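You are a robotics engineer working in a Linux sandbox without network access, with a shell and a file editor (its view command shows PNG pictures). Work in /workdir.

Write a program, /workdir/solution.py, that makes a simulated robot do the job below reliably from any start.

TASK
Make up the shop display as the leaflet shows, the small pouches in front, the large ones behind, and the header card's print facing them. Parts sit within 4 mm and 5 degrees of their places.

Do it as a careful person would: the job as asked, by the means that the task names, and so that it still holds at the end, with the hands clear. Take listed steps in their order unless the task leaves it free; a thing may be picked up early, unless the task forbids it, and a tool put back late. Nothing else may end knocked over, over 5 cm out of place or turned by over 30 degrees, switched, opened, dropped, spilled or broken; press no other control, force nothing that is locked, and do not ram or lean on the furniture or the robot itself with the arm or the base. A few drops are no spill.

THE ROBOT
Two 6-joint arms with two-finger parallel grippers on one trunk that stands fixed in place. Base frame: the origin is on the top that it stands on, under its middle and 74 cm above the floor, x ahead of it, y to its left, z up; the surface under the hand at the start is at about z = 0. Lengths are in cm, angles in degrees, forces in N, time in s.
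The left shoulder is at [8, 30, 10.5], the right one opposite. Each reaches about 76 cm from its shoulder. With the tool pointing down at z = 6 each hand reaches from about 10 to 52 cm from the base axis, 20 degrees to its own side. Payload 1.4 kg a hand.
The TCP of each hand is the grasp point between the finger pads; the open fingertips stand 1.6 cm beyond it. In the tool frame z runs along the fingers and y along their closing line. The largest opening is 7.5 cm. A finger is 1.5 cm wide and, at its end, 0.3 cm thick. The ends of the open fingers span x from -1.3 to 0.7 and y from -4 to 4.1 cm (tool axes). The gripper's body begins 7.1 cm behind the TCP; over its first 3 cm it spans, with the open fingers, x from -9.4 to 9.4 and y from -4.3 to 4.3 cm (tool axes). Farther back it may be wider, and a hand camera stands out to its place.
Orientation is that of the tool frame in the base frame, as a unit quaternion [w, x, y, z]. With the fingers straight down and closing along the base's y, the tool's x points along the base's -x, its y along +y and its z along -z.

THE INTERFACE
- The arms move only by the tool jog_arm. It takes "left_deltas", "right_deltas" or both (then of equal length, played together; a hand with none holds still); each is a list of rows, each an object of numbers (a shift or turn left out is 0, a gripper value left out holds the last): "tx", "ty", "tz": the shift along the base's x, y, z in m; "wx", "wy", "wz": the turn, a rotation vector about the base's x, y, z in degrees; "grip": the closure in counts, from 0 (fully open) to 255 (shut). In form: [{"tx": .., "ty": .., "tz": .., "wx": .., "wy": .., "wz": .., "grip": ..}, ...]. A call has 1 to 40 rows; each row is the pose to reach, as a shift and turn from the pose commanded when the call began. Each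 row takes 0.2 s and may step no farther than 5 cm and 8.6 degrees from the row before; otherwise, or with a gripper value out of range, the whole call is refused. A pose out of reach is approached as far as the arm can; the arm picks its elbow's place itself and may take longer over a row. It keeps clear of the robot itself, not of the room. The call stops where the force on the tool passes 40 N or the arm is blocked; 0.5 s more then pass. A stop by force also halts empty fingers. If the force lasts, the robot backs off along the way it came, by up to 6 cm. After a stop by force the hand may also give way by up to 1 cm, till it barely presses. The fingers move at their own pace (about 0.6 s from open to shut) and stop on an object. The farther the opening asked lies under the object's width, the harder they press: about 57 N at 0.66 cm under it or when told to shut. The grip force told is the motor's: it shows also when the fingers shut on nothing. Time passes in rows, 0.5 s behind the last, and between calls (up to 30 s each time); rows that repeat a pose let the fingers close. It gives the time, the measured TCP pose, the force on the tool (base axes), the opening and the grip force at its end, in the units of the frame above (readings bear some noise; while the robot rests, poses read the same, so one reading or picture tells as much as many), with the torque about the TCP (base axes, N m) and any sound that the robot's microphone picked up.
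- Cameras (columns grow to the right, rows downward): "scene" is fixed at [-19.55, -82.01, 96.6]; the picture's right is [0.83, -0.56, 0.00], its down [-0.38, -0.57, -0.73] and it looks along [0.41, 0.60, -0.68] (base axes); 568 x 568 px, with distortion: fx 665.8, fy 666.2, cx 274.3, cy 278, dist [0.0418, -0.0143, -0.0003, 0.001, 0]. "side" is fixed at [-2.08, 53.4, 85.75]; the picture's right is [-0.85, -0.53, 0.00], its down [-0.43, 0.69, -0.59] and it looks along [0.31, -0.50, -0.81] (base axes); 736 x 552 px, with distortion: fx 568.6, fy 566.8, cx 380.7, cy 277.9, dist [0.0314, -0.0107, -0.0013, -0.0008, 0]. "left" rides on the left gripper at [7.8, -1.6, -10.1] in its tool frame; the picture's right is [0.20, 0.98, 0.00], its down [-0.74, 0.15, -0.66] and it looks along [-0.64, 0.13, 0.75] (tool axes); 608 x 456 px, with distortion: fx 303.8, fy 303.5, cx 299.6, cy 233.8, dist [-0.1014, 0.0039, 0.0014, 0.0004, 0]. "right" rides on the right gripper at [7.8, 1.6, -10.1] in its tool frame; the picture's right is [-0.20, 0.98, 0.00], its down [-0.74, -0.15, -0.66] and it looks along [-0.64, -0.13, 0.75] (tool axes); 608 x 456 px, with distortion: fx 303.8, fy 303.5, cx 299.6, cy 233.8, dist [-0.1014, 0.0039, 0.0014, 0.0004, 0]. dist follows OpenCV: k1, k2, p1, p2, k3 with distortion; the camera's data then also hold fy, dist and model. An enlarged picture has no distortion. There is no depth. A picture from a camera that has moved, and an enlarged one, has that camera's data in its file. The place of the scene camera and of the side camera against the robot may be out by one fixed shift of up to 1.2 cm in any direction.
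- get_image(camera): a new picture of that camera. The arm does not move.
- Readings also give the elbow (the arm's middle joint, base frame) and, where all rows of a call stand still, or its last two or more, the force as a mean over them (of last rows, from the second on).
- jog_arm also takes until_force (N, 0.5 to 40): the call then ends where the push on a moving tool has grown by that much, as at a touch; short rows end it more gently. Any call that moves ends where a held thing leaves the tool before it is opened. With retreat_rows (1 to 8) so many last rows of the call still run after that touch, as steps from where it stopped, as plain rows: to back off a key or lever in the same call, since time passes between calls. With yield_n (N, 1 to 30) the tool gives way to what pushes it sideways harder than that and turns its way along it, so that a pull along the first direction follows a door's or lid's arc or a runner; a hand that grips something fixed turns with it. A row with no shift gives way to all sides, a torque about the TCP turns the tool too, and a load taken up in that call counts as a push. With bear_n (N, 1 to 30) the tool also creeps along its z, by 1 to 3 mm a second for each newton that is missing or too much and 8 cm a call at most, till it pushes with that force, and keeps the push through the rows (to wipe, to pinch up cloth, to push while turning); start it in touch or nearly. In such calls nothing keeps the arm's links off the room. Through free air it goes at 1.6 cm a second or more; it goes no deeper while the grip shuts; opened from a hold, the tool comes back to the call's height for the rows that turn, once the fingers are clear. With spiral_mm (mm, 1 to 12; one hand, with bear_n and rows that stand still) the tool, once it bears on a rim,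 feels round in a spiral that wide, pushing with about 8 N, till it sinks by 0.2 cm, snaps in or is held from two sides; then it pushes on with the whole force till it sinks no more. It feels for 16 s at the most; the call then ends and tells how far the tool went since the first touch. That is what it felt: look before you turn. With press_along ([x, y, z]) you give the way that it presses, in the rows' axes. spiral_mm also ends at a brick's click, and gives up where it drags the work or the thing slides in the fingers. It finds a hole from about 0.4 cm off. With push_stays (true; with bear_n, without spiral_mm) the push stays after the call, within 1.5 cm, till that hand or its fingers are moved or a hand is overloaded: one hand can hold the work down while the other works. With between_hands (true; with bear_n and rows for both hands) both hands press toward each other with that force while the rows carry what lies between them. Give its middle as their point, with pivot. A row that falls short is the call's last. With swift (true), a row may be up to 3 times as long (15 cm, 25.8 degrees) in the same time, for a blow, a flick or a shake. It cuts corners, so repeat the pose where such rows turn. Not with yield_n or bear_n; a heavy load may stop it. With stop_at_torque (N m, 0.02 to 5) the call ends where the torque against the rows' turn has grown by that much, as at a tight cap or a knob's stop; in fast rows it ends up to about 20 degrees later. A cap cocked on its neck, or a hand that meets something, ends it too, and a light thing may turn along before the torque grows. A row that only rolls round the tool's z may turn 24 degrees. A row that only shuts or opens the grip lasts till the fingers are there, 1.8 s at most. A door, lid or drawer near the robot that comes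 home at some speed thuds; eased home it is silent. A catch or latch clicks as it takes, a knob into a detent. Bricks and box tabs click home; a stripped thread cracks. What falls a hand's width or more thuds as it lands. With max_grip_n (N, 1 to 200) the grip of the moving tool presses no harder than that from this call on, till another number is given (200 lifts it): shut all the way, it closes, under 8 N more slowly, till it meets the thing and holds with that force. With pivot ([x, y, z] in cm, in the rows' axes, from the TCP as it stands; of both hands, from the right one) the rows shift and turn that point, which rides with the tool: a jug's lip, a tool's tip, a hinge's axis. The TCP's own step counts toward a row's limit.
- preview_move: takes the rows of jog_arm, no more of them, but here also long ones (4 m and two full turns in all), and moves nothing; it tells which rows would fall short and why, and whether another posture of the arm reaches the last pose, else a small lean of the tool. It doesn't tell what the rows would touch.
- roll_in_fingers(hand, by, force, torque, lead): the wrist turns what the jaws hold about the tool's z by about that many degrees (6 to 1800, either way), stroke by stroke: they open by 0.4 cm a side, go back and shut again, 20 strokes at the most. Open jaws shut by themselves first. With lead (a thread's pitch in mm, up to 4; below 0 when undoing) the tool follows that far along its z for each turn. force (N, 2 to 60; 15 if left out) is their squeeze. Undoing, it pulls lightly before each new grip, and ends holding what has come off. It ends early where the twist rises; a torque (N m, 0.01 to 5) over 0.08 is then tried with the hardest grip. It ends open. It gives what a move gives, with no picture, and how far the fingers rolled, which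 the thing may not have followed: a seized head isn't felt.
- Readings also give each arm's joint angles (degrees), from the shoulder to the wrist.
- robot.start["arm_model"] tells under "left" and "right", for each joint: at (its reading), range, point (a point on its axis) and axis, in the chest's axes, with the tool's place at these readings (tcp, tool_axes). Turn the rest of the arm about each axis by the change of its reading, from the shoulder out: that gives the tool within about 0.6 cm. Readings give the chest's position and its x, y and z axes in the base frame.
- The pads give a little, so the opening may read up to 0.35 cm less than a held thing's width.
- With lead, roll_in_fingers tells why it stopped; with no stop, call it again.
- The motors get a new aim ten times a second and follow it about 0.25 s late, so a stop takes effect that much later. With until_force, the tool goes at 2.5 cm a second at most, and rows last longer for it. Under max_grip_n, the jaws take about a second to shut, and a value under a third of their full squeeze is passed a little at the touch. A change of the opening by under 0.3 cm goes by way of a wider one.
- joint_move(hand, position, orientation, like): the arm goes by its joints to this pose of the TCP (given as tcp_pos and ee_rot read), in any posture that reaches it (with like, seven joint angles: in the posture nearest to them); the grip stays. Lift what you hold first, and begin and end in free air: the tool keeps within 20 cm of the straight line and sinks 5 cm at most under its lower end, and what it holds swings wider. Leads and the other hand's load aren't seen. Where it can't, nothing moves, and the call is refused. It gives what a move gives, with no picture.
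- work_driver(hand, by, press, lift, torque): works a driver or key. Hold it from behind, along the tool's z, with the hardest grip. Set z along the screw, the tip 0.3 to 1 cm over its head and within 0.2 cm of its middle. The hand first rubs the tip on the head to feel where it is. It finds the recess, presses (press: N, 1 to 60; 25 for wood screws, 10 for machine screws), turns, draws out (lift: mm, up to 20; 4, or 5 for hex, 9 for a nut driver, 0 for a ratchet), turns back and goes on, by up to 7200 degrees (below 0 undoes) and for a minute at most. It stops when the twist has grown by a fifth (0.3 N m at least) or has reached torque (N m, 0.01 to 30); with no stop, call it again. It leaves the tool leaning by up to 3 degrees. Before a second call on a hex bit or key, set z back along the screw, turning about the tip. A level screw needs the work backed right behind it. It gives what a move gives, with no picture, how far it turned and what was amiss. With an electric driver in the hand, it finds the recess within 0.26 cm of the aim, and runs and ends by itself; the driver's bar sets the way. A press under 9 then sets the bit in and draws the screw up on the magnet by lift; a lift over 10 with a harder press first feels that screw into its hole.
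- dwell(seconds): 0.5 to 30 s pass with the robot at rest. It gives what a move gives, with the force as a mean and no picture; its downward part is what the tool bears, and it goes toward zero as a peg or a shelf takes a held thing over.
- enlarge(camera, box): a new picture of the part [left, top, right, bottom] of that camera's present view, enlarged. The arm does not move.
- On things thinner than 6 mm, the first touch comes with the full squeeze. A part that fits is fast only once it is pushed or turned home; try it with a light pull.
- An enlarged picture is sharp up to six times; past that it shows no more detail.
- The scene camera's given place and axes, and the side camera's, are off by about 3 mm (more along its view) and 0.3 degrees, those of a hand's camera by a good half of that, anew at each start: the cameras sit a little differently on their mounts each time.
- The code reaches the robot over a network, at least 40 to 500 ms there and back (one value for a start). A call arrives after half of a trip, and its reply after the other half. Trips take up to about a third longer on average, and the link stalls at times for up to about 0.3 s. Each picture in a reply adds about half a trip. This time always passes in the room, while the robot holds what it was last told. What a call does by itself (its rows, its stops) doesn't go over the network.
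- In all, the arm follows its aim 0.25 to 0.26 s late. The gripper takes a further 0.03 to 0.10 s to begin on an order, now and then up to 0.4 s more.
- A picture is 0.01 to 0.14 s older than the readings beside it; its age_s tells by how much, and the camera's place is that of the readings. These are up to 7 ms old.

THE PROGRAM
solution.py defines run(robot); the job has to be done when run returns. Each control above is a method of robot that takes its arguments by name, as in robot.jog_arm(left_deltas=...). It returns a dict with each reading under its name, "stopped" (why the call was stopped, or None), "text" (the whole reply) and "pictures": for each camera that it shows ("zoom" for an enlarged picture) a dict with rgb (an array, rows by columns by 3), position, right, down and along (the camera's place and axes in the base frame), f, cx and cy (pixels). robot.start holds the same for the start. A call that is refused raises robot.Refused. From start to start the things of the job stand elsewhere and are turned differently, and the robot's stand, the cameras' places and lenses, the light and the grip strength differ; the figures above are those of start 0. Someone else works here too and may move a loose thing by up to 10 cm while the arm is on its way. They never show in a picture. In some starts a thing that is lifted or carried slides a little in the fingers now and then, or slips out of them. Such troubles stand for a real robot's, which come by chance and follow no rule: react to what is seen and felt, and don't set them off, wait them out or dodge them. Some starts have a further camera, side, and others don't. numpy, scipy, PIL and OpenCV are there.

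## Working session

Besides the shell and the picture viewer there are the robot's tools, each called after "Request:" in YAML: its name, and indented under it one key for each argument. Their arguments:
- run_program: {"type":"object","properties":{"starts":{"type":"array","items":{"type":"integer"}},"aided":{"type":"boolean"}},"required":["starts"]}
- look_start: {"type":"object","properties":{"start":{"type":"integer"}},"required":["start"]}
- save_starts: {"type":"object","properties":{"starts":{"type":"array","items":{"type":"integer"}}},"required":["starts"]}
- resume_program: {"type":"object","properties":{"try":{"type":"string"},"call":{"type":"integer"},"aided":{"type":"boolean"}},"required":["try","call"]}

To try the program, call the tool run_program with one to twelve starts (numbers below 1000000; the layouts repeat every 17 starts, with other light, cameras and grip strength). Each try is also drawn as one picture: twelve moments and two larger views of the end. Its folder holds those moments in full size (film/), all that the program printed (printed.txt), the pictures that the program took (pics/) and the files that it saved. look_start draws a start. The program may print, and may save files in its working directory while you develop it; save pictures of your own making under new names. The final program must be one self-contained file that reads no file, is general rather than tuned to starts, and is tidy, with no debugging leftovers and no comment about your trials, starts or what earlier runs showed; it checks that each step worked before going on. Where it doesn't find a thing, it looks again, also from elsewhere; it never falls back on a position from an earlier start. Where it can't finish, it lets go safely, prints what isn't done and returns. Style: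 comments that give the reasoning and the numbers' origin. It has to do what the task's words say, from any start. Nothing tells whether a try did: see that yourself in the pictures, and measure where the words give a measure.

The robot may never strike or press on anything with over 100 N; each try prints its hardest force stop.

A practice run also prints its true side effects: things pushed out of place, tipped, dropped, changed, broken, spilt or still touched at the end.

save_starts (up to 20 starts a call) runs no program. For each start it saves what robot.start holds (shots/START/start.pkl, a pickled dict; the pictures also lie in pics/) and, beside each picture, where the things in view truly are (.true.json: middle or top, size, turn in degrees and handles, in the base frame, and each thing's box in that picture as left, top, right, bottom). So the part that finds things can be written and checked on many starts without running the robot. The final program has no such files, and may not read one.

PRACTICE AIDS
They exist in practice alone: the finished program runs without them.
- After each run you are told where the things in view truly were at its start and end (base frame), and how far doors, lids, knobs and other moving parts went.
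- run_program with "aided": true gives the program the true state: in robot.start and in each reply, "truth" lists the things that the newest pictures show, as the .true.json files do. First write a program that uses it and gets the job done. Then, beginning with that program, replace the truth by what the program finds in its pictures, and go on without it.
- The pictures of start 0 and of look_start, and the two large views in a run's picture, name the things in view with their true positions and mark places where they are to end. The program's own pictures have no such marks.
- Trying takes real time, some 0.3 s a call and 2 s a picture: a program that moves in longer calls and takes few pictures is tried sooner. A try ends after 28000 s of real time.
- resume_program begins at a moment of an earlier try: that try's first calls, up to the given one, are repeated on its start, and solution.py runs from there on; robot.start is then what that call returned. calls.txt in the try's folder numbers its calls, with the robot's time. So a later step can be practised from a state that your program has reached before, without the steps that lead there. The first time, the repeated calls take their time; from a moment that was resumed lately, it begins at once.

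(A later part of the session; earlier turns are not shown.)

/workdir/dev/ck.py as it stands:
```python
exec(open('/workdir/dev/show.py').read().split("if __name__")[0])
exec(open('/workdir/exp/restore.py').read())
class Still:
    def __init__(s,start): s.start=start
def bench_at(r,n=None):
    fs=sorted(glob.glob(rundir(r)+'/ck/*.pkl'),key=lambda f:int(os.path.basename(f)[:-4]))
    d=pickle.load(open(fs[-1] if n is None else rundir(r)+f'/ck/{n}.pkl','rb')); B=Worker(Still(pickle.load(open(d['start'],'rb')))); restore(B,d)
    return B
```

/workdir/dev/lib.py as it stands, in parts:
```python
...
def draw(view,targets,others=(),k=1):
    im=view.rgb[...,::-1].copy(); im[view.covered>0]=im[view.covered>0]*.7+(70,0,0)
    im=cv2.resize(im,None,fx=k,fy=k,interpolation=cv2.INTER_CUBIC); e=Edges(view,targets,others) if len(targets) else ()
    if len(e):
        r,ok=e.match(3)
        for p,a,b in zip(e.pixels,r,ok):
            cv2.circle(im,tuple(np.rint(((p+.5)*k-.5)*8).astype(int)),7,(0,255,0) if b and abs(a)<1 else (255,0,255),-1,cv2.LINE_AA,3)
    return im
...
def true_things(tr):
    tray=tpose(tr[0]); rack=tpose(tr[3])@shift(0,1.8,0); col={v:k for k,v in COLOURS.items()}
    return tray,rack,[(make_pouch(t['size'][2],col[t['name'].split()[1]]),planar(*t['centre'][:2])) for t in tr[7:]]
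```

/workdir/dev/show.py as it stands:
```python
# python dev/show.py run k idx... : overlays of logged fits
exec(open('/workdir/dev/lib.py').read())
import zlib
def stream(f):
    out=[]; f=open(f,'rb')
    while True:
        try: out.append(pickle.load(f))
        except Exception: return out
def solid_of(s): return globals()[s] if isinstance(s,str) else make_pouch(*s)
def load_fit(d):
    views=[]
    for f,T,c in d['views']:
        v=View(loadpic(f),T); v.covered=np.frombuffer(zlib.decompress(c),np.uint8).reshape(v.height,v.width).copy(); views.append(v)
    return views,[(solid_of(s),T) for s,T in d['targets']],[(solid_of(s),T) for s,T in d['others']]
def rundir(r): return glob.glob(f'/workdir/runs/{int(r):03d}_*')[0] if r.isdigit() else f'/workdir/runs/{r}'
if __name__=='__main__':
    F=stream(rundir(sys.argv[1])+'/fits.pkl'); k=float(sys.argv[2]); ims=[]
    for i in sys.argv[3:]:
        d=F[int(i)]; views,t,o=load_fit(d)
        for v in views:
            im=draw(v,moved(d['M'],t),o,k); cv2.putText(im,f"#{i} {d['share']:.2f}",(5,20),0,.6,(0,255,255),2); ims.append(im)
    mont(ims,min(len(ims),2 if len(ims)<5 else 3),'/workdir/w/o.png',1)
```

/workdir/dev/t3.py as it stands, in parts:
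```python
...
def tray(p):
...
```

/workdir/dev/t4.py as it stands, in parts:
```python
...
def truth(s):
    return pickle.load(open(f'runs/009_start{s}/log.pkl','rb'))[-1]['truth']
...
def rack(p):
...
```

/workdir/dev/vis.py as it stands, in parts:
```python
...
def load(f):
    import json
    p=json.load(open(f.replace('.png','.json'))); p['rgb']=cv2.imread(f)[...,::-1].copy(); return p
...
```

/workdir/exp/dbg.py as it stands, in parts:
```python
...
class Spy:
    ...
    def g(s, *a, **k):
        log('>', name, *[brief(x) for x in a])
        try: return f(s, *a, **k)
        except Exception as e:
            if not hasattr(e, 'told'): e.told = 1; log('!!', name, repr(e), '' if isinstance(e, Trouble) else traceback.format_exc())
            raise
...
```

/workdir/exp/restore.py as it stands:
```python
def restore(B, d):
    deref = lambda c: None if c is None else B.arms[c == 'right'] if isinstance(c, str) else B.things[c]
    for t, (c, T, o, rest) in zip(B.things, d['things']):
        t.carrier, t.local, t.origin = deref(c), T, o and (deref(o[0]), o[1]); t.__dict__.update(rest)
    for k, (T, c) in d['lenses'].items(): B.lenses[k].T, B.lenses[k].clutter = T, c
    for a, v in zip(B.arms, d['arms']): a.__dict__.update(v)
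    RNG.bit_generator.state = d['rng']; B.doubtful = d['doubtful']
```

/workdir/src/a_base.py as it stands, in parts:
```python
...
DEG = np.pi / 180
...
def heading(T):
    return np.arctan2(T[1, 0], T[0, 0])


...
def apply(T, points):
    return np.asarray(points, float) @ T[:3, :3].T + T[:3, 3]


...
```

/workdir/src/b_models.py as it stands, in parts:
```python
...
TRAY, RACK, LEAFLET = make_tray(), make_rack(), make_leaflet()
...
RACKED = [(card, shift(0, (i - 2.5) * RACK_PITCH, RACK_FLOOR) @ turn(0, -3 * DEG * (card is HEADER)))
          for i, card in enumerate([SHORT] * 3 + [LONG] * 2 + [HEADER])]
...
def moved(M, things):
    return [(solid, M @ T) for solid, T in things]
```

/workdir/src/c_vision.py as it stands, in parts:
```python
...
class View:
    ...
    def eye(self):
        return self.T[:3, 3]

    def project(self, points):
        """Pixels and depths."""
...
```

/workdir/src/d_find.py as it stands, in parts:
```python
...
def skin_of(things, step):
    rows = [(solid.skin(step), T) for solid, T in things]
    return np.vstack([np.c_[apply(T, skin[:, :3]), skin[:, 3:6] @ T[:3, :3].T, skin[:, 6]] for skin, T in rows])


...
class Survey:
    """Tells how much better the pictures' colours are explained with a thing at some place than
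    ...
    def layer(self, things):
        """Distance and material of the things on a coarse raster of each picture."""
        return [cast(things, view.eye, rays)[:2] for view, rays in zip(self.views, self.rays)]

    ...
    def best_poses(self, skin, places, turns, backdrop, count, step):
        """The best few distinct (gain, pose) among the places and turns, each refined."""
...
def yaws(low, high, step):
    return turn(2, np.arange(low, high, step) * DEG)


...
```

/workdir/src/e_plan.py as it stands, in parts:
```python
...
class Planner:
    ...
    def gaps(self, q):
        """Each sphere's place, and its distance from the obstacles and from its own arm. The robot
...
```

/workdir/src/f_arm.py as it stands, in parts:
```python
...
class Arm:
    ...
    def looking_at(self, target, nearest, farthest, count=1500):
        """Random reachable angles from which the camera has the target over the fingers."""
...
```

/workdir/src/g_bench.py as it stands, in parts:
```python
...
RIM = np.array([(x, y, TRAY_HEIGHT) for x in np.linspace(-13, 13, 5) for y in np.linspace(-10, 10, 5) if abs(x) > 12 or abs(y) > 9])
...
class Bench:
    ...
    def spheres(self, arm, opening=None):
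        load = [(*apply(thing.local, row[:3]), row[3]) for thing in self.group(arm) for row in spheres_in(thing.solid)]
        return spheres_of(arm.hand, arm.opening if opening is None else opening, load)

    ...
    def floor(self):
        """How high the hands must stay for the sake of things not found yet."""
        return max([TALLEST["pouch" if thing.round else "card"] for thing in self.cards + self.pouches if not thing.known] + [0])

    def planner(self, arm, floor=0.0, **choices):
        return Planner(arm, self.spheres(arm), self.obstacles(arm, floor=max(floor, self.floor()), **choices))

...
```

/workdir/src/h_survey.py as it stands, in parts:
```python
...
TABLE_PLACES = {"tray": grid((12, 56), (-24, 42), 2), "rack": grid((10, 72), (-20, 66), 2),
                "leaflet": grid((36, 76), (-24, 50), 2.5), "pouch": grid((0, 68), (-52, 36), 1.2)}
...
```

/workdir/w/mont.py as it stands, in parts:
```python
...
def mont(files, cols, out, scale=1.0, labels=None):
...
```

```bash
cd /workdir; head -60 runs/020_start105/log.txt | cut -c1-210
```

```text
[0 t=0 r=1] > get_ready
[0 t=0 r=2] > locate_leaflet 
[3 t=15 r=20] > survey
[3 t=15 r=20] > overview
[7 t=22 r=32] > locate_leaflet 
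[7 t=22 r=46] > locate_tray 
[9 t=22 r=67]    fit#24 register<locate_tray<g TRAY views=1 share=0.88 worst=0.83 n=603 x=[-0.05  0.06 -0.31 -0.04 -0.16  0.01] sd=[0.13 0.23 0.15 0.2  0.14 0.08] 1.3s
[9 t=22 r=69]    fit#25 register<locate_tray<g TRAY views=1 share=0.79 worst=0.77 n=575 x=[-0.3   0.23 -0.57 -0.16  0.08 -0.19] sd=[0.46 0.16 0.29 0.09 0.12 0.11] 1.4s
[9 t=22 r=69] > locate_rack 
[9 t=22 r=98] > locate_pouches 
[9 t=22 r=126]    news 67
[9 t=22 r=126] > calibrate left
[11 t=44 r=137]    fit#32 register<calibrate<g TRAY views=1 share=0.00 worst=0.00 n=0 x=[0. 0. 0. 0. 0. 0.] sd=[1.93 1.41 1.4  4.04 5.03 3.99] 0.1s
[11 t=44 r=137]    fit#33 register<calibrate<g TRAY views=1 share=0.00 worst=0.00 n=0 x=[0. 0. 0. 0. 0. 0.] sd=[0.24 0.24 0.24 0.6  0.6  0.6 ] 0.1s
[13 t=46 r=142]    fit#34 register<calibrate<g TRAY views=1 share=0.00 worst=0.00 n=0 x=[0. 0. 0. 0. 0. 0.] sd=[1.93 1.41 1.4  4.04 5.03 3.99] 0.1s
[13 t=46 r=142]    fit#35 register<calibrate<g TRAY views=1 share=0.00 worst=0.00 n=0 x=[0. 0. 0. 0. 0. 0.] sd=[0.24 0.24 0.24 0.6  0.6  0.6 ] 0.1s
[15 t=48 r=147]    fit#36 register<calibrate<g TRAY views=1 share=0.00 worst=0.00 n=0 x=[0. 0. 0. 0. 0. 0.] sd=[1.92 1.41 1.4  4.06 5.01 3.99] 0.1s
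[15 t=48 r=148]    fit#37 register<calibrate<g TRAY views=1 share=0.00 worst=0.00 n=0 x=[0. 0. 0. 0. 0. 0.] sd=[0.24 0.24 0.24 0.6  0.6  0.6 ] 0.1s
[17 t=50 r=153]    fit#38 register<calibrate<g TRAY views=1 share=0.00 worst=0.00 n=0 x=[0. 0. 0. 0. 0. 0.] sd=[1.92 1.41 1.4  4.06 5.   3.99] 0.1s
[17 t=50 r=154]    fit#39 register<calibrate<g TRAY views=1 share=0.00 worst=0.00 n=0 x=[0. 0. 0. 0. 0. 0.] sd=[0.24 0.24 0.24 0.6  0.6  0.6 ] 0.1s
[19 t=52 r=159]    fit#40 register<calibrate<g TRAY views=1 share=0.00 worst=0.00 n=0 x=[0. 0. 0. 0. 0. 0.] sd=[1.92 1.41 1.39 4.08 4.99 3.99] 0.1s
[19 t=52 r=159]    fit#41 register<calibrate<g TRAY views=1 share=0.00 worst=0.00 n=0 x=[0. 0. 0. 0. 0. 0.] sd=[0.24 0.24 0.24 0.6  0.6  0.6 ] 0.1s
[21 t=55 r=165]    fit#42 register<calibrate<g TRAY views=1 share=0.00 worst=0.00 n=0 x=[0. 0. 0. 0. 0. 0.] sd=[1.92 1.41 1.39 4.08 4.98 3.99] 0.1s
[21 t=55 r=165]    fit#43 register<calibrate<g TRAY views=1 share=0.00 worst=0.00 n=0 x=[0. 0. 0. 0. 0. 0.] sd=[0.24 0.24 0.24 0.6  0.6  0.6 ] 0.1s
[23 t=57 r=172]    fit#44 register<calibrate<g TRAY views=1 share=0.00 worst=0.00 n=0 x=[0. 0. 0. 0. 0. 0.] sd=[1.92 1.41 1.39 4.1  4.97 3.99] 0.1s
[23 t=57 r=172]    fit#45 register<calibrate<g TRAY views=1 share=0.00 worst=0.00 n=0 x=[0. 0. 0. 0. 0. 0.] sd=[0.24 0.24 0.24 0.6  0.6  0.6 ] 0.1s
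[25 t=59 r=178]    fit#46 register<calibrate<g TRAY views=1 share=0.00 worst=0.00 n=0 x=[0. 0. 0. 0. 0. 0.] sd=[1.92 1.41 1.39 4.1  4.97 3.99] 0.1s
[25 t=59 r=178]    fit#47 register<calibrate<g TRAY views=1 share=0.00 worst=0.00 n=0 x=[0. 0. 0. 0. 0. 0.] sd=[0.24 0.24 0.24 0.6  0.6  0.6 ] 0.1s
[27 t=61 r=184]    fit#48 register<calibrate<g TRAY views=1 share=0.00 worst=0.00 n=0 x=[0. 0. 0. 0. 0. 0.] sd=[1.92 1.41 1.39 4.09 4.97 3.99] 0.1s
[27 t=61 r=184]    fit#49 register<calibrate<g TRAY views=1 share=0.00 worst=0.00 n=0 x=[0. 0. 0. 0. 0. 0.] sd=[0.24 0.24 0.24 0.6  0.6  0.6 ] 0.1s
[29 t=64 r=190]    fit#50 register<calibrate<g TRAY views=1 share=0.00 worst=0.00 n=0 x=[0. 0. 0. 0. 0. 0.] sd=[1.92 1.41 1.39 4.09 4.98 3.99] 0.1s
[29 t=64 r=190]    fit#51 register<calibrate<g TRAY views=1 share=0.00 worst=0.00 n=0 x=[0. 0. 0. 0. 0. 0.] sd=[0.24 0.24 0.24 0.6  0.6  0.6 ] 0.1s
[31 t=66 r=195]    fit#52 register<calibrate<g TRAY views=1 share=0.00 worst=0.00 n=0 x=[0. 0. 0. 0. 0. 0.] sd=[1.92 1.41 1.39 4.09 4.98 3.99] 0.1s
[31 t=66 r=195]    fit#53 register<calibrate<g TRAY views=1 share=0.00 worst=0.00 n=0 x=[0. 0. 0. 0. 0. 0.] sd=[0.24 0.24 0.24 0.6  0.6  0.6 ] 0.1s
[33 t=68 r=200]    fit#54 register<calibrate<g TRAY views=1 share=0.00 worst=0.00 n=0 x=[0. 0. 0. 0. 0. 0.] sd=[1.92 1.41 1.39 4.09 4.98 3.99] 0.1s
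[33 t=68 r=200]    fit#55 register<calibrate<g TRAY views=1 share=0.00 worst=0.00 n=0 x=[0. 0. 0. 0. 0. 0.] sd=[0.24 0.24 0.24 0.6  0.6  0.6 ] 0.1s
[33 t=68 r=200] !! calibrate Surprise("the left hand's camera doesn't find the tray") 
[33 t=68 r=200] > get_clear
[35 t=71 r=202] > survey
[35 t=71 r=202] > overview
[39 t=73 r=211] > locate_leaflet 
[39 t=73 r=223] > locate_tray 
[41 t=73 r=259]    fit#78 register<locate_tray<g TRAY views=1 share=0.88 worst=0.82 n=602 x=[-0.04  0.02 -0.08 -0.02 -0.06  0.  ] sd=[0.13 0.23 0.15 0.2  0.14 0.08] 1.3s
[41 t=73 r=260]    fit#79 register<locate_tray<g TRAY views=1 share=0.84 worst=0.83 n=575 x=[-0.14 -0.01 -0.01  0.   -0.02 -0.04] sd=[0.46 0.16 0.3  0.09 0.12 0.11] 1.6s
[41 t=73 r=260] > locate_rack 
[41 t=73 r=284] > locate_pouches 
[41 t=73 r=304]    news 0
[41 t=73 r=304] > calibrate left
[43 t=95 r=315]    fit#86 register<calibrate<g TRAY views=1 share=0.00 worst=0.00 n=0 x=[0. 0. 0. 0. 0. 0.] sd=[1.93 1.41 1.41 3.98 5.08 3.98] 0.1s
[43 t=95 r=315]    fit#87 register<calibrate<g TRAY views=1 share=0.00 worst=0.00 n=0 x=[0. 0. 0. 0. 0. 0.] sd=[0.24 0.24 0.24 0.6  0.6  0.6 ] 0.1s
[45 t=97 r=320]    fit#88 register<calibrate<g TRAY views=1 share=0.00 worst=0.00 n=0 x=[0. 0. 0. 0. 0. 0.] sd=[1.93 1.41 1.41 3.97 5.09 3.98] 0.1s
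[45 t=97 r=320]    fit#89 register<calibrate<g TRAY views=1 share=0.00 worst=0.00 n=0 x=[0. 0. 0. 0. 0. 0.] sd=[0.24 0.24 0.24 0.6  0.6  0.6 ] 0.1s
[47 t=100 r=325]    fit#90 register<calibrate<g TRAY views=1 share=0.00 worst=0.00 n=0 x=[0. 0. 0. 0. 0. 0.] sd=[1.94 1.41 1.41 3.96 5.1  3.98] 0.1s
[47 t=100 r=325]    fit#91 register<calibrate<g TRAY views=1 share=0.00 worst=0.00 n=0 x=[0. 0. 0. 0. 0. 0.] sd=[0.24 0.24 0.24 0.6  0.6  0.6 ] 0.1s
[49 t=102 r=330]    fit#92 register<calibrate<g TRAY views=1 share=0.00 worst=0.00 n=0 x=[0. 0. 0. 0. 0. 0.] sd=[1.94 1.41 1.41 3.95 5.11 3.98] 0.1s
[49 t=102 r=330]    fit#93 register<calibrate<g TRAY views=1 share=0.00 worst=0.00 n=0 x=[0. 0. 0. 0. 0. 0.] sd=[0.24 0.24 0.24 0.6  0.6  0.6 ] 0.1s
[51 t=104 r=336]    fit#94 register<calibrate<g TRAY views=1 share=0.00 worst=0.00 n=0 x=[0. 0. 0. 0. 0. 0.] sd=[1.94 1.41 1.41 3.95 5.11 3.98] 0.1s
[51 t=104 r=336]    fit#95 register<calibrate<g TRAY views=1 share=0.00 worst=0.00 n=0 x=[0. 0. 0. 0. 0. 0.] sd=[0.24 0.24 0.24 0.6  0.6  0.6 ] 0.1s
[53 t=106 r=341]    fit#96 register<calibrate<g TRAY views=1 share=0.00 worst=0.00 n=0 x=[0. 0. 0. 0. 0. 0.] sd=[1.94 1.41 1.41 3.95 5.11 3.98] 0.1s
[53 t=106 r=341]    fit#97 register<calibrate<g TRAY views=1 share=0.00 worst=0.00 n=0 x=[0. 0. 0. 0. 0. 0.] sd=[0.24 0.24 0.24 0.6  0.6  0.6 ] 0.1s
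```

```bash
cd /workdir; cat > w/t.py <<'EOF'
exec(open('/workdir/dev/ck.py').read())
F=stream(rundir('020_start105')+'/fits.pkl'); d=F[32]; views,t,o=load_fit(d); v=views[0]
print(v.T, [ (s.__class__.__name__, T[:3,3]) for s,T in o][:3], v.covered.mean())
B=bench_at('020_start105'); print(B.leaflet.pose, B.arms[0].q/DEG)
import pickle; print(pickle.load(open('w/leaf.pkl','rb'))[3])
mont([draw(v,t,o,1), cv2.imread('runs/020_start105/my/0000_scene.png')],2,'w/o.png',1)
EOF
python w/t.py
```

```text
[[-0.417 -0.461  0.783 19.14 ]
 [ 0.888 -0.022  0.46  33.86 ]
 [-0.195  0.887  0.418 35.87 ]
 [ 0.     0.     0.     1.   ]] [('Solid', array([51.975, 12.746,  0.   ])), ('Round', array([ 21.3, -23.8,   0. ])), ('Round', array([ 31.8, -14.5,   0. ]))] 0.34745065789473684
[[ 1.     0.     0.    51.968]
 [-0.     1.     0.    12.786]
 [ 0.     0.     1.     0.   ]
 [ 0.     0.     0.     1.   ]] [ 21.924 -34.523  -0.905  50.202  -0.029   0.218]
[[ 1.     0.011  0.    51.751]
 [-0.011  1.     0.    11.959]
 [ 0.     0.     1.     0.   ]
 [ 0.     0.     0.     1.   ]]
```

View /workdir/w/o.png

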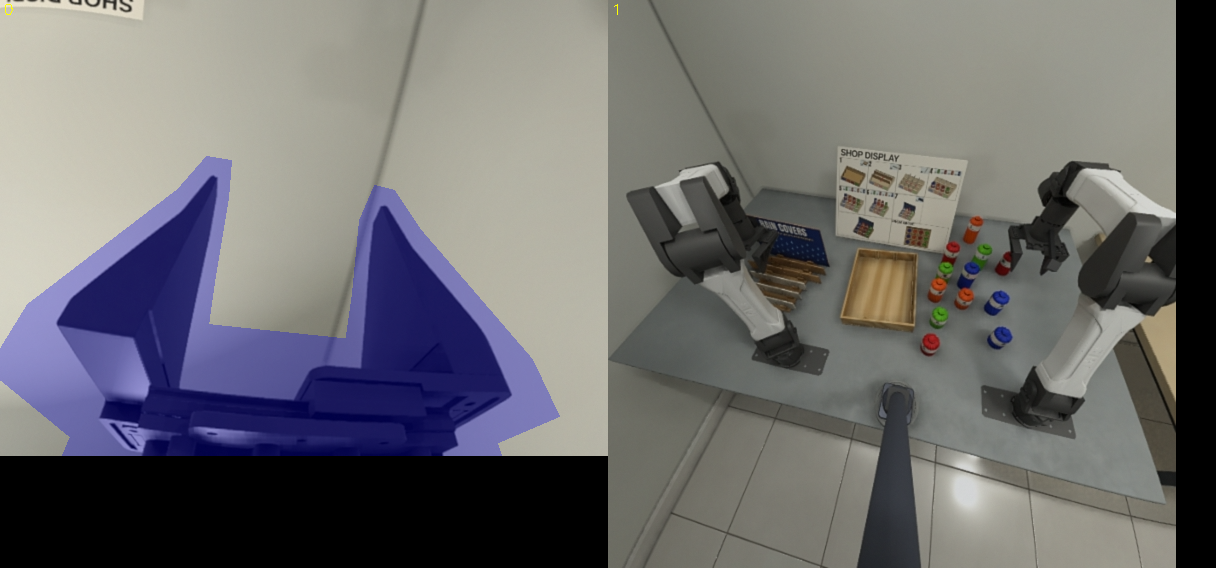

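```bash
cd /workdir; cat > w/t.py <<'EOF'
exec(open('/workdir/dev/ck.py').read())
B=bench_at('020_start105'); print([t.name for t in B.things if not t.known], B.floor())
for t in B.pouches: print(t.name, t.local is not None and t.local[:2,3], end='; ')
arm=B.arms[0]; pts=apply(B.tray.pose,RIM); q=arm.looking_at(pts.mean(0),22,36); print(len(q))
P=B.planner(arm,11); g=P.gaps(q)[1]; print(np.percentile(g.min(1),[10,50,90,99]), np.bincount(g.argmin(1)).argsort()[::-1][:5]); 
print(P.spheres[np.bincount(g.argmin(1)).argsort()[::-1][:5]])
F=stream(rundir('020_start105')+'/fits.pkl')
print([(i,F[i]['who'][1],round(F[i]['share'],2),F[i]['count']) for i in range(0,32)])
EOF
python w/t.py
```

```text
['rack', 'short divider 1', 'short divider 2', 'short divider 3', 'long divider 1', 'long divider 2', 'header card'] 17.5
small blue pouch [ 21.3 -23.8]; small orange pouch [ 31.8 -14.5]; small red pouch [15.3 -6.1]; small green pouch [23.7 -7.6]; medium blue pouch [ 31.8 -23.2]; medium orange pouch [32.4 -6.1]; medium red pouch [ 47.7 -27.4]; medium green pouch [39.  -7.9]; large blue pouch [ 39.  -15.1]; large orange pouch [ 60.6 -16.6]; large red pouch [46.5 -9.1]; large green pouch [ 47.4 -19. ]; 477
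[-13.093  -7.594  -3.004   0.643] [65 64 63 62 61]
[[  6.      0.      3.84    1.25    0.35 ]
 [  6.      0.     -3.84    1.25    0.35 ]
 [  6.      8.5    -1.8   -11.2     1.9  ]
 [  6.      6.     -1.4   -11.3     0.9  ]
 [  6.      4.167  -1.133 -11.367   0.9  ]]
[(0, 'locate_leaflet', np.float64(0.74), 81), (1, 'locate_leaflet', np.float64(0.58), 62), (2, 'locate_leaflet', np.float64(0.74), 81), (3, 'locate_leaflet', np.float64(0.64), 87), (4, 'find_tray', np.float64(0.59), 107), (5, 'find_tray', np.float64(0.5), 191), (6, 'find_tray', np.float64(0.61), 108), (7, 'find_tray', np.float64(0.73), 165), (8, 'find_tray', np.float64(0.41), 73), (9, 'find_tray', np.float64(0.71), 162), (10, 'find_tray', np.float64(0.36), 64), (11, 'find_tray', np.float64(0.45), 171), (12, 'find_tray', np.float64(0.13), 24), (13, 'find_tray', np.float64(0.19), 72), (14, 'find_tray', np.float64(0.15), 38), (15, 'find_tray', np.float64(0.19), 44), (16, 'find_tray', np.float64(0.11), 22), (17, 'find_tray', np.float64(0.16), 54), (18, 'find_tray', np.float64(0.11), 33), (19, 'find_tray', np.float64(0.21), 45), (20, 'locate_tray', np.float64(0.88), 604), (21, 'locate_tray', np.float64(0.8), 577), (22, 'locate_tray', np.float64(0.63), 432), (23, 'locate_tray', np.float64(0.43), 494), (24, 'locate_tray', np.float64(0.88), 603), (25, 'locate_tray', np.float64(0.79), 575), (26, 'find_rack', np.float64(0.2), 35), (27, 'find_rack', np.float64(0.2), 20), (28, 'find_rack', np.float64(0.18), 24), (29, 'find_rack', np.float64(0.12), 19), (30, 'find_rack', np.float64(0.14), 32), (31, 'find_rack', np.float64(0.1), 12)]
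```

```bash
cd /workdir; cat > w/t.py <<'EOF'
exec(open('/workdir/dev/ck.py').read())
F=stream(rundir('020_start105')+'/fits.pkl'); views=[load_fit(F[i])[0][0] for i in (26,27)]
S=stream(rundir('020_start105')+'/truth.pkl'); tray,rack,p=true_things(S[0][1]); 
contents=[(RACK,np.eye(4))]+RACKED
pal=np.array([(90,90,90),(60,140,200),(255,255,255),(120,40,0),(255,0,0),(0,128,255),(0,0,255),(0,200,0),(0,0,0)],np.uint8)
sv=Survey(views); ims=[]
for v,s in zip(views,sv.seen):
    px=v.project(apply(rack,[(x,y,z) for x in(-15,15) for y in(-13,13) for z in(0,18)]))[0]; a=np.clip(px.min(0).astype(int)-10,0,None); b=px.max(0).astype(int)+10
    ims+=[draw(v,moved(rack,contents),[],2)[2*a[1]:2*b[1],2*a[0]:2*b[0]], cv2.resize(pal[s][a[1]:b[1],a[0]:b[0]],None,fx=2,fy=2,interpolation=0)]
mont(ims,2,'w/o.png',1)
others=load_fit(F[26])[2]
r=sv.best_poses(skin_of(contents,4),TABLE_PLACES['rack'],yaws(0,360,12),sv.layer(others),3,2); print([(g,T[:2,3],heading(T)/DEG) for g,T in r], rack[:2,3],heading(rack)/DEG)
EOF
python w/t.py
```

```text
[(np.float64(2076.3684616088867), array([28., 46.]), np.float64(172.2)), (np.float64(1944.9888994693756), array([31.6, 44.8]), np.float64(149.4)), (np.float64(1756.2344702482224), array([27.6, 42.2]), np.float64(-158.39999999999998))] [28.198 43.006] -93.0
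```

View /workdir/w/o.png

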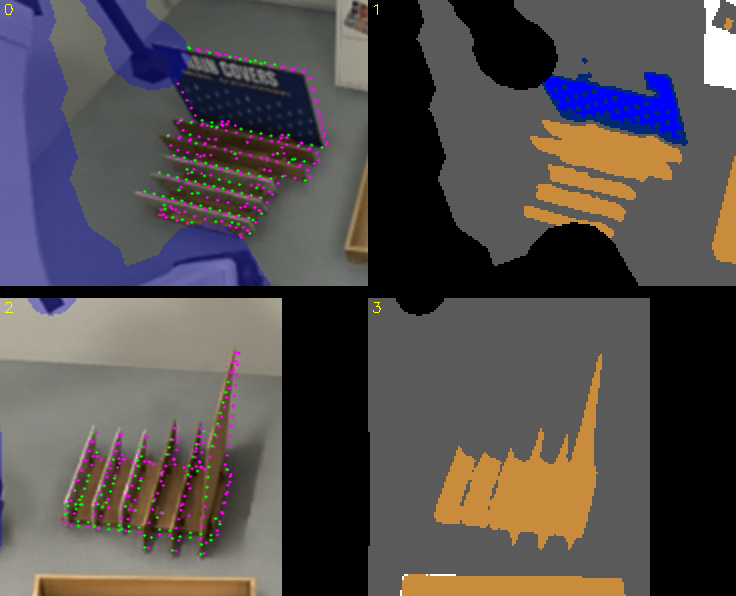

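```bash
cd /workdir; for s in 101 106 107 109 110 111; do echo "== $s"; grep -E 'news|!!' runs/020_start$s/log.txt | sed -E 's/ t=[0-9]+ r=[0-9]+//; s/ +/ /g' | cut -c1-70 | tr '\n' ';' | sed 's/news //g'; echo; done
```

```text
== 101
[8] 0;[25] 0;[43] 31;[43] !! glance Surprise('something has been moved') ;[51] 8;[69] 0;[75] 0;[132] 0;[166] !! insert Trouble("the long divider 2 doesn't go in") ;[217] 0;[253] !! insert Trouble("the short divider 1 doesn't go in") ;[306] 47;[306] !! glance Surprise('something has been moved') ;[316] 0;[322] 0;[379] 0;[430] 0;[458] 0;[486] 0;[511] 0;[538] 0;[563] 4;[589] 0;[616] 0;[648] 0;[656] !! fetch Trouble('the left arm fell short') ;[659] !! get_clear Trouble('the left arm fell short') ;[662] !! get_clear Trouble('the left arm fell short') ;[665] !! get_clear Trouble('the left arm fell short') ;[668] !! get_clear Trouble('the left arm fell short') ;[671] !! get_clear Trouble('the left arm fell short') ;[674] !! get_clear Trouble('the left arm fell short') ;[684] 0;[706] 0;[737] 0;[761] 0;[792] 0;[820] 4;[852] 0;[887] 0;[894] 0;[895] !! fetch Surprise("the rack isn't where it was") ;[904] 0;[910] 0;[911] !! fetch Surprise("the rack isn't where it was") ;[920] 0;[926] 0;[927] !! fetch Surprise("the rack isn't where it was") ;[936] 0;[941] 0;[942] !! fetch Surprise("the rack isn't where it was") ;[950] 0;[956] 0;[957] !! fetch Surprise("the rack isn't where it was") ;[966] 0;[973] 0;[974] !! fetch Surprise("the rack isn't where it was") ;[984] 0;[990] 0;[991] !! fetch Surprise("the rack isn't where it was") ;[1000] 0;[1006] 0;[1007] !! fetch Surprise("the rack isn't where it was") ;
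== 106
[8] 0;[23] 0;[38] 58;[38] !! glance Surprise('something has been moved') ;[46] 0;[61] 0;[66] 0;[118] 0;[129] !! fetch Surprise('the fingers missed the long divider 2') ;[138] 0;[143] 0;[198] 0;[250] 20;[250] !! glance Surprise('something has been moved') ;[261] 0;[269] 6;[326] 0;[379] 0;[407] 0;[437] 0;[464] 0;[490] 0;[517] 0;[542] 0;[568] 0;[594] 0;[621] 0;[648] 7;[678] 0;[704] 0;[737] 0;[744] 0;[796] 0;
== 107
[9] 0;[25] 0;[41] 0;[49] 25;[49] !! glance Surprise('something has been moved') ;[59] 23;[70] 0;[128] 25;[128] !! glance Surprise('something has been moved') ;[138] 0;[146] 0;[207] 0;[262] 0;[315] 11;[372] 0;[397] 0;[428] 0;[461] 0;[493] 0;[522] 0;[550] 0;[578] 0;[607] 0;[636] 0;[665] 0;[695] 0;[727] 0;[758] 0;[797] 0;[805] 16;[847] !! insert Trouble("the header card doesn't go home") ;[911] 0;
== 109
[8] 0;[23] 0;[38] 0;[43] 0;[92] 0;[146] 0;[156] !! fetch Surprise('the fingers missed the short divider 1') ;[165] 0;[170] 0;[179] !! fetch Surprise('the fingers missed the short divider 1') ;[188] 0;[193] 0;[247] 0;[297] 20;[297] !! glance Surprise('something has been moved') ;[306] 0;[311] 0;[371] 0;[397] 0;[424] 0;[453] 0;[482] 0;[508] 0;[538] 0;[566] 0;[595] 0;[623] 0;[654] 4;[680] 0;[707] 0;[739] 0;[745] 0;[752] !! pass_on Trouble("the hands can't pass on the header card") ;[755] !! pass_on Trouble("the hands can't pass on the header card") ;[842] 4;
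== 110
[8] 0;[24] 0;[40] 0;[45] 0;[102] 0;[159] 0;[211] 0;[267] 0;[320] 0;[348] 0;[376] 408;[376] !! glance Surprise('something has been moved') ;[384] 210;[389] 0;[403] !! stand Surprise("the tray isn't where it was") ;[412] 0;[431] 0;[459] 0;[486] 0;[515] 6;[544] 0;[570] 0;[599] 0;[626] 0;[652] 0;[678] 0;[706] 0;[738] 0;[745] 0;[802] 0;
== 111
[9] 0;[24] 0;[39] 0;[44] 0;[103] 0;[158] 0;[214] 0;[215] !! fetch Surprise("the rack isn't where it was") ;[224] 0;[229] 0;[230] !! fetch Surprise("the rack isn't where it was") ;[239] 0;[244] 0;[305] 0;[361] 0;[388] 4;[415] 8;[439] 4;[468] 0;[496] 4;[526] 0;[556] 0;[584] 0;[610] 0;[639] 0;[665] 0;[700] 0;[707] 0;[761] 0;[817] 4;
```

Request:
save_starts:
  starts: [200,201,202,203,204,205,206,207,208,209,210,211,212,213,214,215,216,217,218,219]

```text
shots/200: start.pkl, pics/000_scene.true.json, pics/000_right.true.json, pics/000_left.true.json, pics/000_side.true.json
shots/201: start.pkl, pics/000_scene.true.json, pics/000_right.true.json, pics/000_left.true.json, pics/000_side.true.json
shots/202: start.pkl, pics/000_scene.true.json, pics/000_right.true.json, pics/000_left.true.json, pics/000_side.true.json
shots/203: start.pkl, pics/000_scene.true.json, pics/000_right.true.json, pics/000_left.true.json, pics/000_side.true.json
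shots/204: start.pkl, pics/000_scene.true.json, pics/000_right.true.json, pics/000_left.true.json, pics/000_side.true.json
shots/205: start.pkl, pics/000_scene.true.json, pics/000_right.true.json, pics/000_left.true.json, pics/000_side.true.json
shots/206: start.pkl, pics/000_scene.true.json, pics/000_right.true.json, pics/000_left.true.json, pics/000_side.true.json
shots/207: start.pkl, pics/000_scene.true.json, pics/000_right.true.json, pics/000_left.true.json, pics/000_side.true.json
shots/208: start.pkl, pics/000_scene.true.json, pics/000_right.true.json, pics/000_left.true.json, pics/000_side.true.json
shots/209: start.pkl, pics/000_scene.true.json, pics/000_right.true.json, pics/000_left.true.json, pics/000_side.true.json
shots/210: start.pkl, pics/000_scene.true.json, pics/000_right.true.json, pics/000_left.true.json, pics/000_side.true.json
shots/211: start.pkl, pics/000_scene.true.json, pics/000_right.true.json, pics/000_left.true.json, pics/000_side.true.json
shots/212: start.pkl, pics/000_scene.true.json, pics/000_right.true.json, pics/000_left.true.json, pics/000_side.true.json
shots/213: start.pkl, pics/000_scene.true.json, pics/000_right.true.json, pics/000_left.true.json, pics/000_side.true.json
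shots/214: start.pkl, pics/000_scene.true.json, pics/000_right.true.json, pics/000_left.true.json, pics/000_side.true.json
shots/215: start.pkl, pics/000_scene.true.json, pics/000_right.true.json, pics/000_left.true.json, pics/000_side.true.json
shots/216: start.pkl, pics/000_scene.true.json, pics/000_right.true.json, pics/000_left.true.json, pics/000_side.true.json
shots/217: start.pkl, pics/000_scene.true.json, pics/000_right.true.json, pics/000_left.true.json, pics/000_side.true.json
shots/218: start.pkl, pics/000_scene.true.json, pics/000_right.true.json, pics/000_left.true.json, pics/000_side.true.json
shots/219: start.pkl, pics/000_scene.true.json, pics/000_right.true.json, pics/000_left.true.json, pics/000_side.true.json
```

```bash
cd /workdir; cat > w/t.py <<'EOF'
exec(open('/workdir/dev/lib.py').read())
ims=[]
for s in range(200,220):
    st=pickle.load(open(f'shots/{s}/start.pkl','rb')); p=st['pictures']
    print(s, *[f"{c} {np.round(p[c]['position'])} {p[c]['rgb'].shape[:2]} f={p[c]['f']:.0f}" for c in ('scene','side')], p['left']['rgb'].shape[:2], round(p['left']['f']))
    im=p['scene']['rgb'][...,::-1]; ims.append(cv2.resize(im,(300,int(300*im.shape[0]/im.shape[1])),interpolation=cv2.INTER_AREA))
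mont(ims,5,'w/o.png',1)
EOF
python w/t.py
```

```text
200 scene [-25. -31.  78.] (568, 568) f=594 side [-68. -71. 125.] (552, 736) f=750 (456, 608) 304
201 scene [ 48. -45.  89.] (568, 568) f=655 side [  2.  23. 111.] (552, 736) f=679 (456, 608) 304
202 scene [-15. -45.  69.] (568, 568) f=628 side [ -3.  16. 106.] (552, 736) f=600 (456, 608) 304
203 scene [ -50. -148.  134.] (568, 568) f=774 side [-7. 63. 84.] (552, 736) f=640 (456, 608) 304
204 scene [ -5. -87. 100.] (568, 568) f=699 side [-11.  49.  83.] (552, 736) f=609 (456, 608) 304
205 scene [-5. 52. 90.] (568, 568) f=551 side [55. 61. 90.] (552, 736) f=563 (456, 608) 304
206 scene [59. 62. 93.] (568, 568) f=503 side [  4. -33.  93.] (552, 736) f=551 (456, 608) 304
207 scene [  0. -31.  92.] (568, 568) f=482 side [ 5. 66. 87.] (552, 736) f=534 (456, 608) 304
208 scene [-19. -42.  78.] (568, 568) f=574 side [-47. -77. 140.] (552, 736) f=750 (456, 608) 304
209 scene [  54. -132.  103.] (568, 568) f=774 side [-41. -90. 131.] (552, 736) f=750 (456, 608) 304
210 scene [ -53. -147.  148.] (568, 568) f=774 side [-13.  60.  73.] (552, 736) f=608 (456, 608) 304
211 scene [41. 88. 89.] (568, 568) f=624 side [-74.  -8. 144.] (552, 736) f=750 (456, 608) 304
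212 scene [ 10. -70.  69.] (568, 568) f=521 side [ -0.   3. 104.] (552, 736) f=681 (456, 608) 304
213 scene [-11.  53.  81.] (568, 568) f=581 side [61. 58. 81.] (552, 736) f=609 (456, 608) 304
214 scene [-18.  59.  83.] (568, 568) f=580 side [-20. -37.  84.] (552, 736) f=681 (456, 608) 304
215 scene [  7. -66.  72.] (568, 568) f=548 side [-24.  53.  72.] (552, 736) f=611 (456, 608) 304
216 scene [55. 59. 84.] (568, 568) f=507 side [ -87. -117.  150.] (552, 736) f=750 (456, 608) 304
217 scene [ 57. -37.  89.] (568, 568) f=578 side [ 1. 76. 89.] (552, 736) f=516 (456, 608) 304
218 scene [ 48. -50.  84.] (568, 568) f=692 side [-22. -61.  44.] (552, 736) f=635 (456, 608) 304
219 scene [-16. -46.  67.] (568, 568) f=626 side [ -66. -115.   49.] (552, 736) f=750 (456, 608) 304
```

View /workdir/w/o.png

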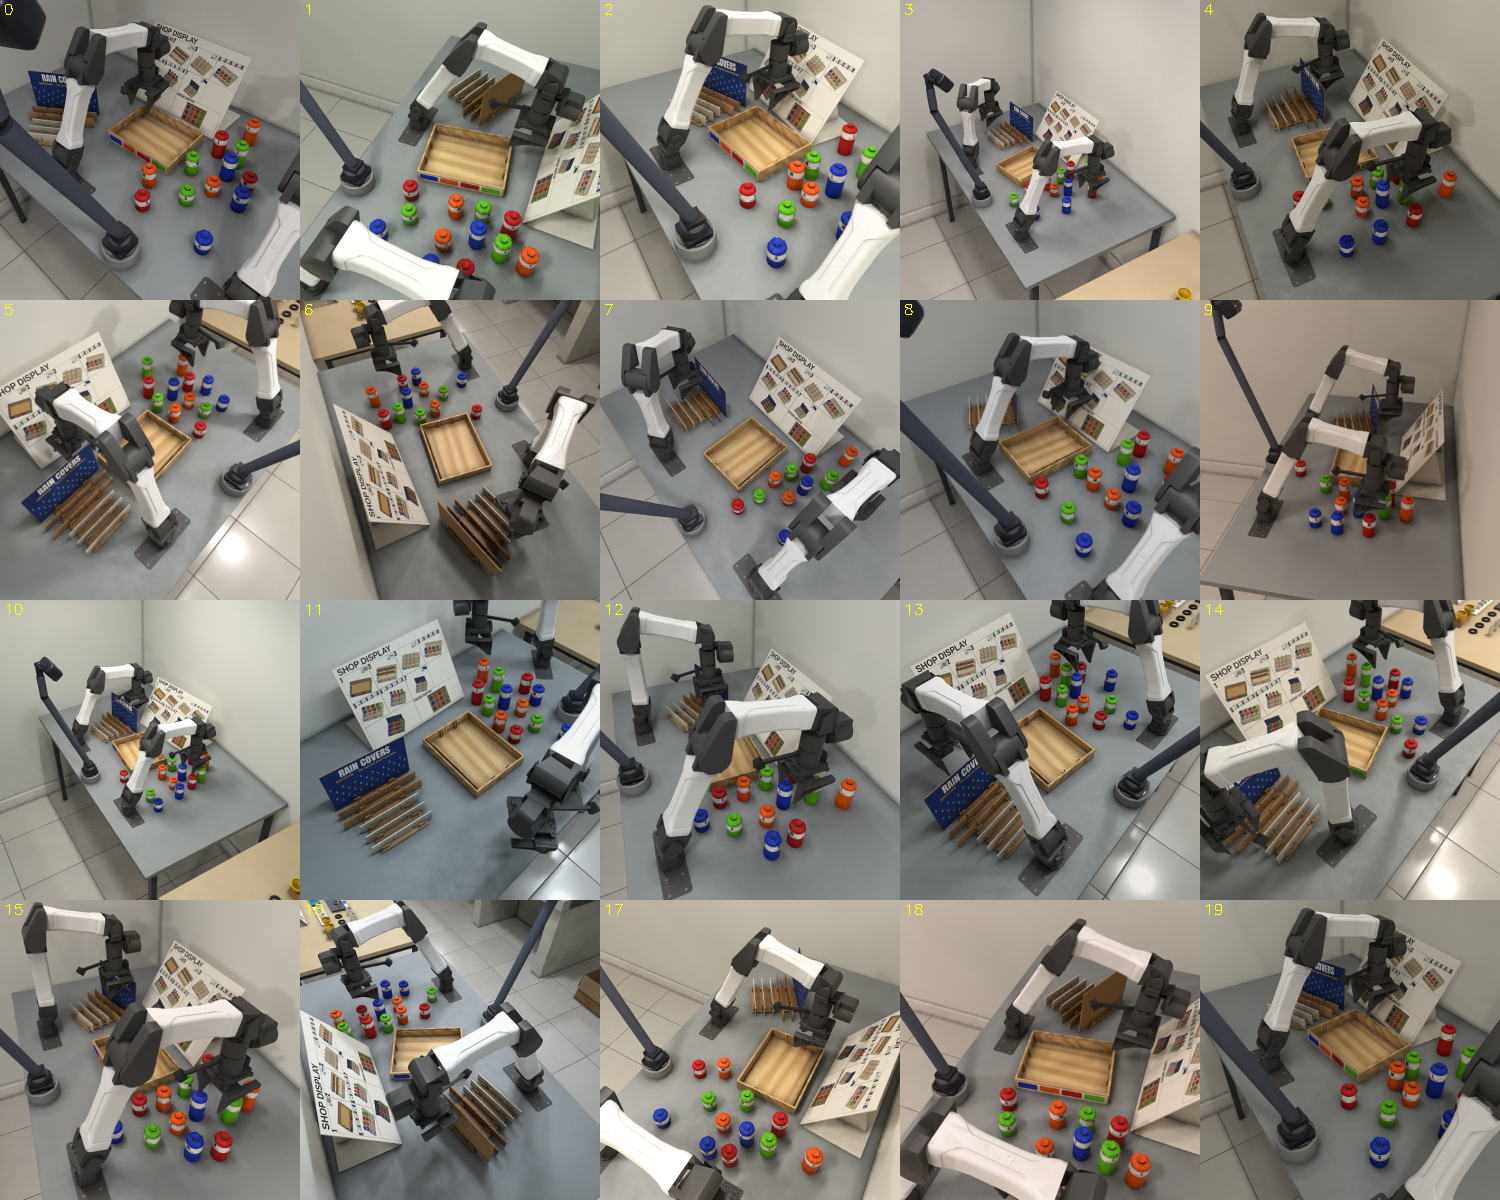

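```bash
cd /workdir; L(){ awk -v a=$2 -v b=$3 '{n=substr($1,2)+0} n>=a&&n<=b' runs/$1/log.txt | sed -E 's/ t=[0-9]+ r=[0-9]+//; s/ +/ /g; s/<[a-z_]*<g//; s/ sd=.*//' | cut -c1-190; }; declare -f L > w/L.sh; L 020_start110 400 403; L 020_start111 215 215;  L 020_start111 230 230; L 020_start111 245 245; L 020_start101 895 895; L 020_start101 911 911; for s in 100 102 103 104 106 107 108 109 110 111 101; do grep -E 'follow_up<sight.*RACK' runs/020_start$s/log.txt | sed -E 's/.*share=([0-9.]+) worst=([0-9.]+).*/\1\/\2/' | tr '\n' ' '; echo; done
```

```text
[400] fit#257 follow_up<views_of_tray<locate_held TRAY views=1 share=0.36 worst=0.26 n=362 x=[ 0.09 -0.57 -0.21 0.09 -0.19 -0.1 ]
[403] fit#258 register<register_near<views_of_tray TRAY views=1 share=0.00 worst=0.00 n=0 x=[0. 0. 0. 0. 0. 0.]
[403] fit#259 register<register_near<views_of_tray TRAY views=1 share=0.45 worst=0.38 n=440 x=[ 0.24 0.38 0.05 -0.07 0.16 -0.1 ]
[403] fit#260 register<register_near<views_of_tray TRAY views=1 share=0.46 worst=0.44 n=399 x=[ 0.37 0.33 -0.4 0.21 0.24 0.03]
[403] !! stand Surprise("the tray isn't where it was") 
[403] > get_clear
[215] fit#146 follow_up<sight<fetch RACK views=1 share=0.70 worst=0.43 n=350 x=[-0.05 -0.24 0.03 0.33 0.15 0.29]
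[215] !! fetch Surprise("the rack isn't where it was") 
[215] > get_clear
[230] fit#179 follow_up<sight<fetch RACK views=1 share=0.68 worst=0.40 n=344 x=[-0.29 -0.04 0.04 0.34 0.16 0.04]
[230] !! fetch Surprise("the rack isn't where it was") 
[230] > get_clear
[245] fit#212 follow_up<sight<fetch RACK views=1 share=0.73 worst=0.54 n=381 x=[-0.29 0.15 0.04 0.44 0.15 0.14]
[245] fit#213 sight SHORT views=1 share=0.95 worst=0.41 n=96 x=[-0.01 -0.02 0. -0.01 0.1 -0.01]
[895] fit#539 follow_up<sight<fetch RACK views=1 share=0.38 worst=0.29 n=162 x=[-0.26 0.4 0.12 0.15 -0.09 0.27]
[895] !! fetch Surprise("the rack isn't where it was") 
[895] > get_clear
[911] fit#560 follow_up<sight<fetch RACK views=1 share=0.41 worst=0.33 n=175 x=[-0. 0.25 0.42 0.05 0.03 0.09]
[911] !! fetch Surprise("the rack isn't where it was") 
[911] > get_clear
0.75/0.62 0.74/0.68 0.77/0.69 0.73/0.59 0.69/0.66 0.62/0.59 
0.87/0.84 0.83/0.79 0.78/0.67 0.71/0.60 0.74/0.53 0.60/0.59 
0.89/0.72 0.75/0.63 0.81/0.77 0.74/0.72 0.65/0.58 0.59/0.55 
0.88/0.69 0.83/0.78 0.76/0.59 0.76/0.67 0.69/0.67 0.56/0.55 0.65/0.62 0.68/0.60 
0.89/0.73 0.67/0.55 0.74/0.68 0.77/0.62 0.74/0.51 0.65/0.57 0.61/0.53 
0.89/0.71 0.82/0.78 0.83/0.78 0.73/0.61 0.74/0.70 0.78/0.74 
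0.89/0.70 0.77/0.69 0.79/0.76 0.74/0.59 0.70/0.58 0.62/0.60 
0.70/0.54 0.68/0.50 0.79/0.68 0.74/0.67 0.75/0.67 0.72/0.65 0.54/0.52 0.53/0.48 
0.85/0.70 0.81/0.77 0.82/0.74 0.76/0.66 0.71/0.63 0.70/0.67 
0.87/0.67 0.79/0.77 0.82/0.59 0.70/0.43 0.68/0.40 0.73/0.54 0.71/0.56 0.60/0.60 
0.88/0.70 0.76/0.70 0.80/0.74 0.74/0.69 0.70/0.66 0.38/0.29 0.41/0.33 0.40/0.32 0.41/0.36 0.45/0.35 0.56/0.43 0.52/0.36 0.35/0.33 
```

```bash
cd /workdir; cat > w/t.py <<'EOF'
exec(open('/workdir/dev/ck.py').read())
ims=[]
for r,idx in (('020_start110',(257,259)),('020_start111',(146,)),('020_start101',(539,))):
    F=stream(rundir(r)+'/fits.pkl')
    for i in idx:
        d=F[i]; views,t,o=load_fit(d); v=views[0]; im=draw(v,moved(d['M'],t),o,1.25*608/v.width); ims.append(im)
mont(ims,2,'w/o.png',1)
EOF
python w/t.py
```

```text
(no output)
```

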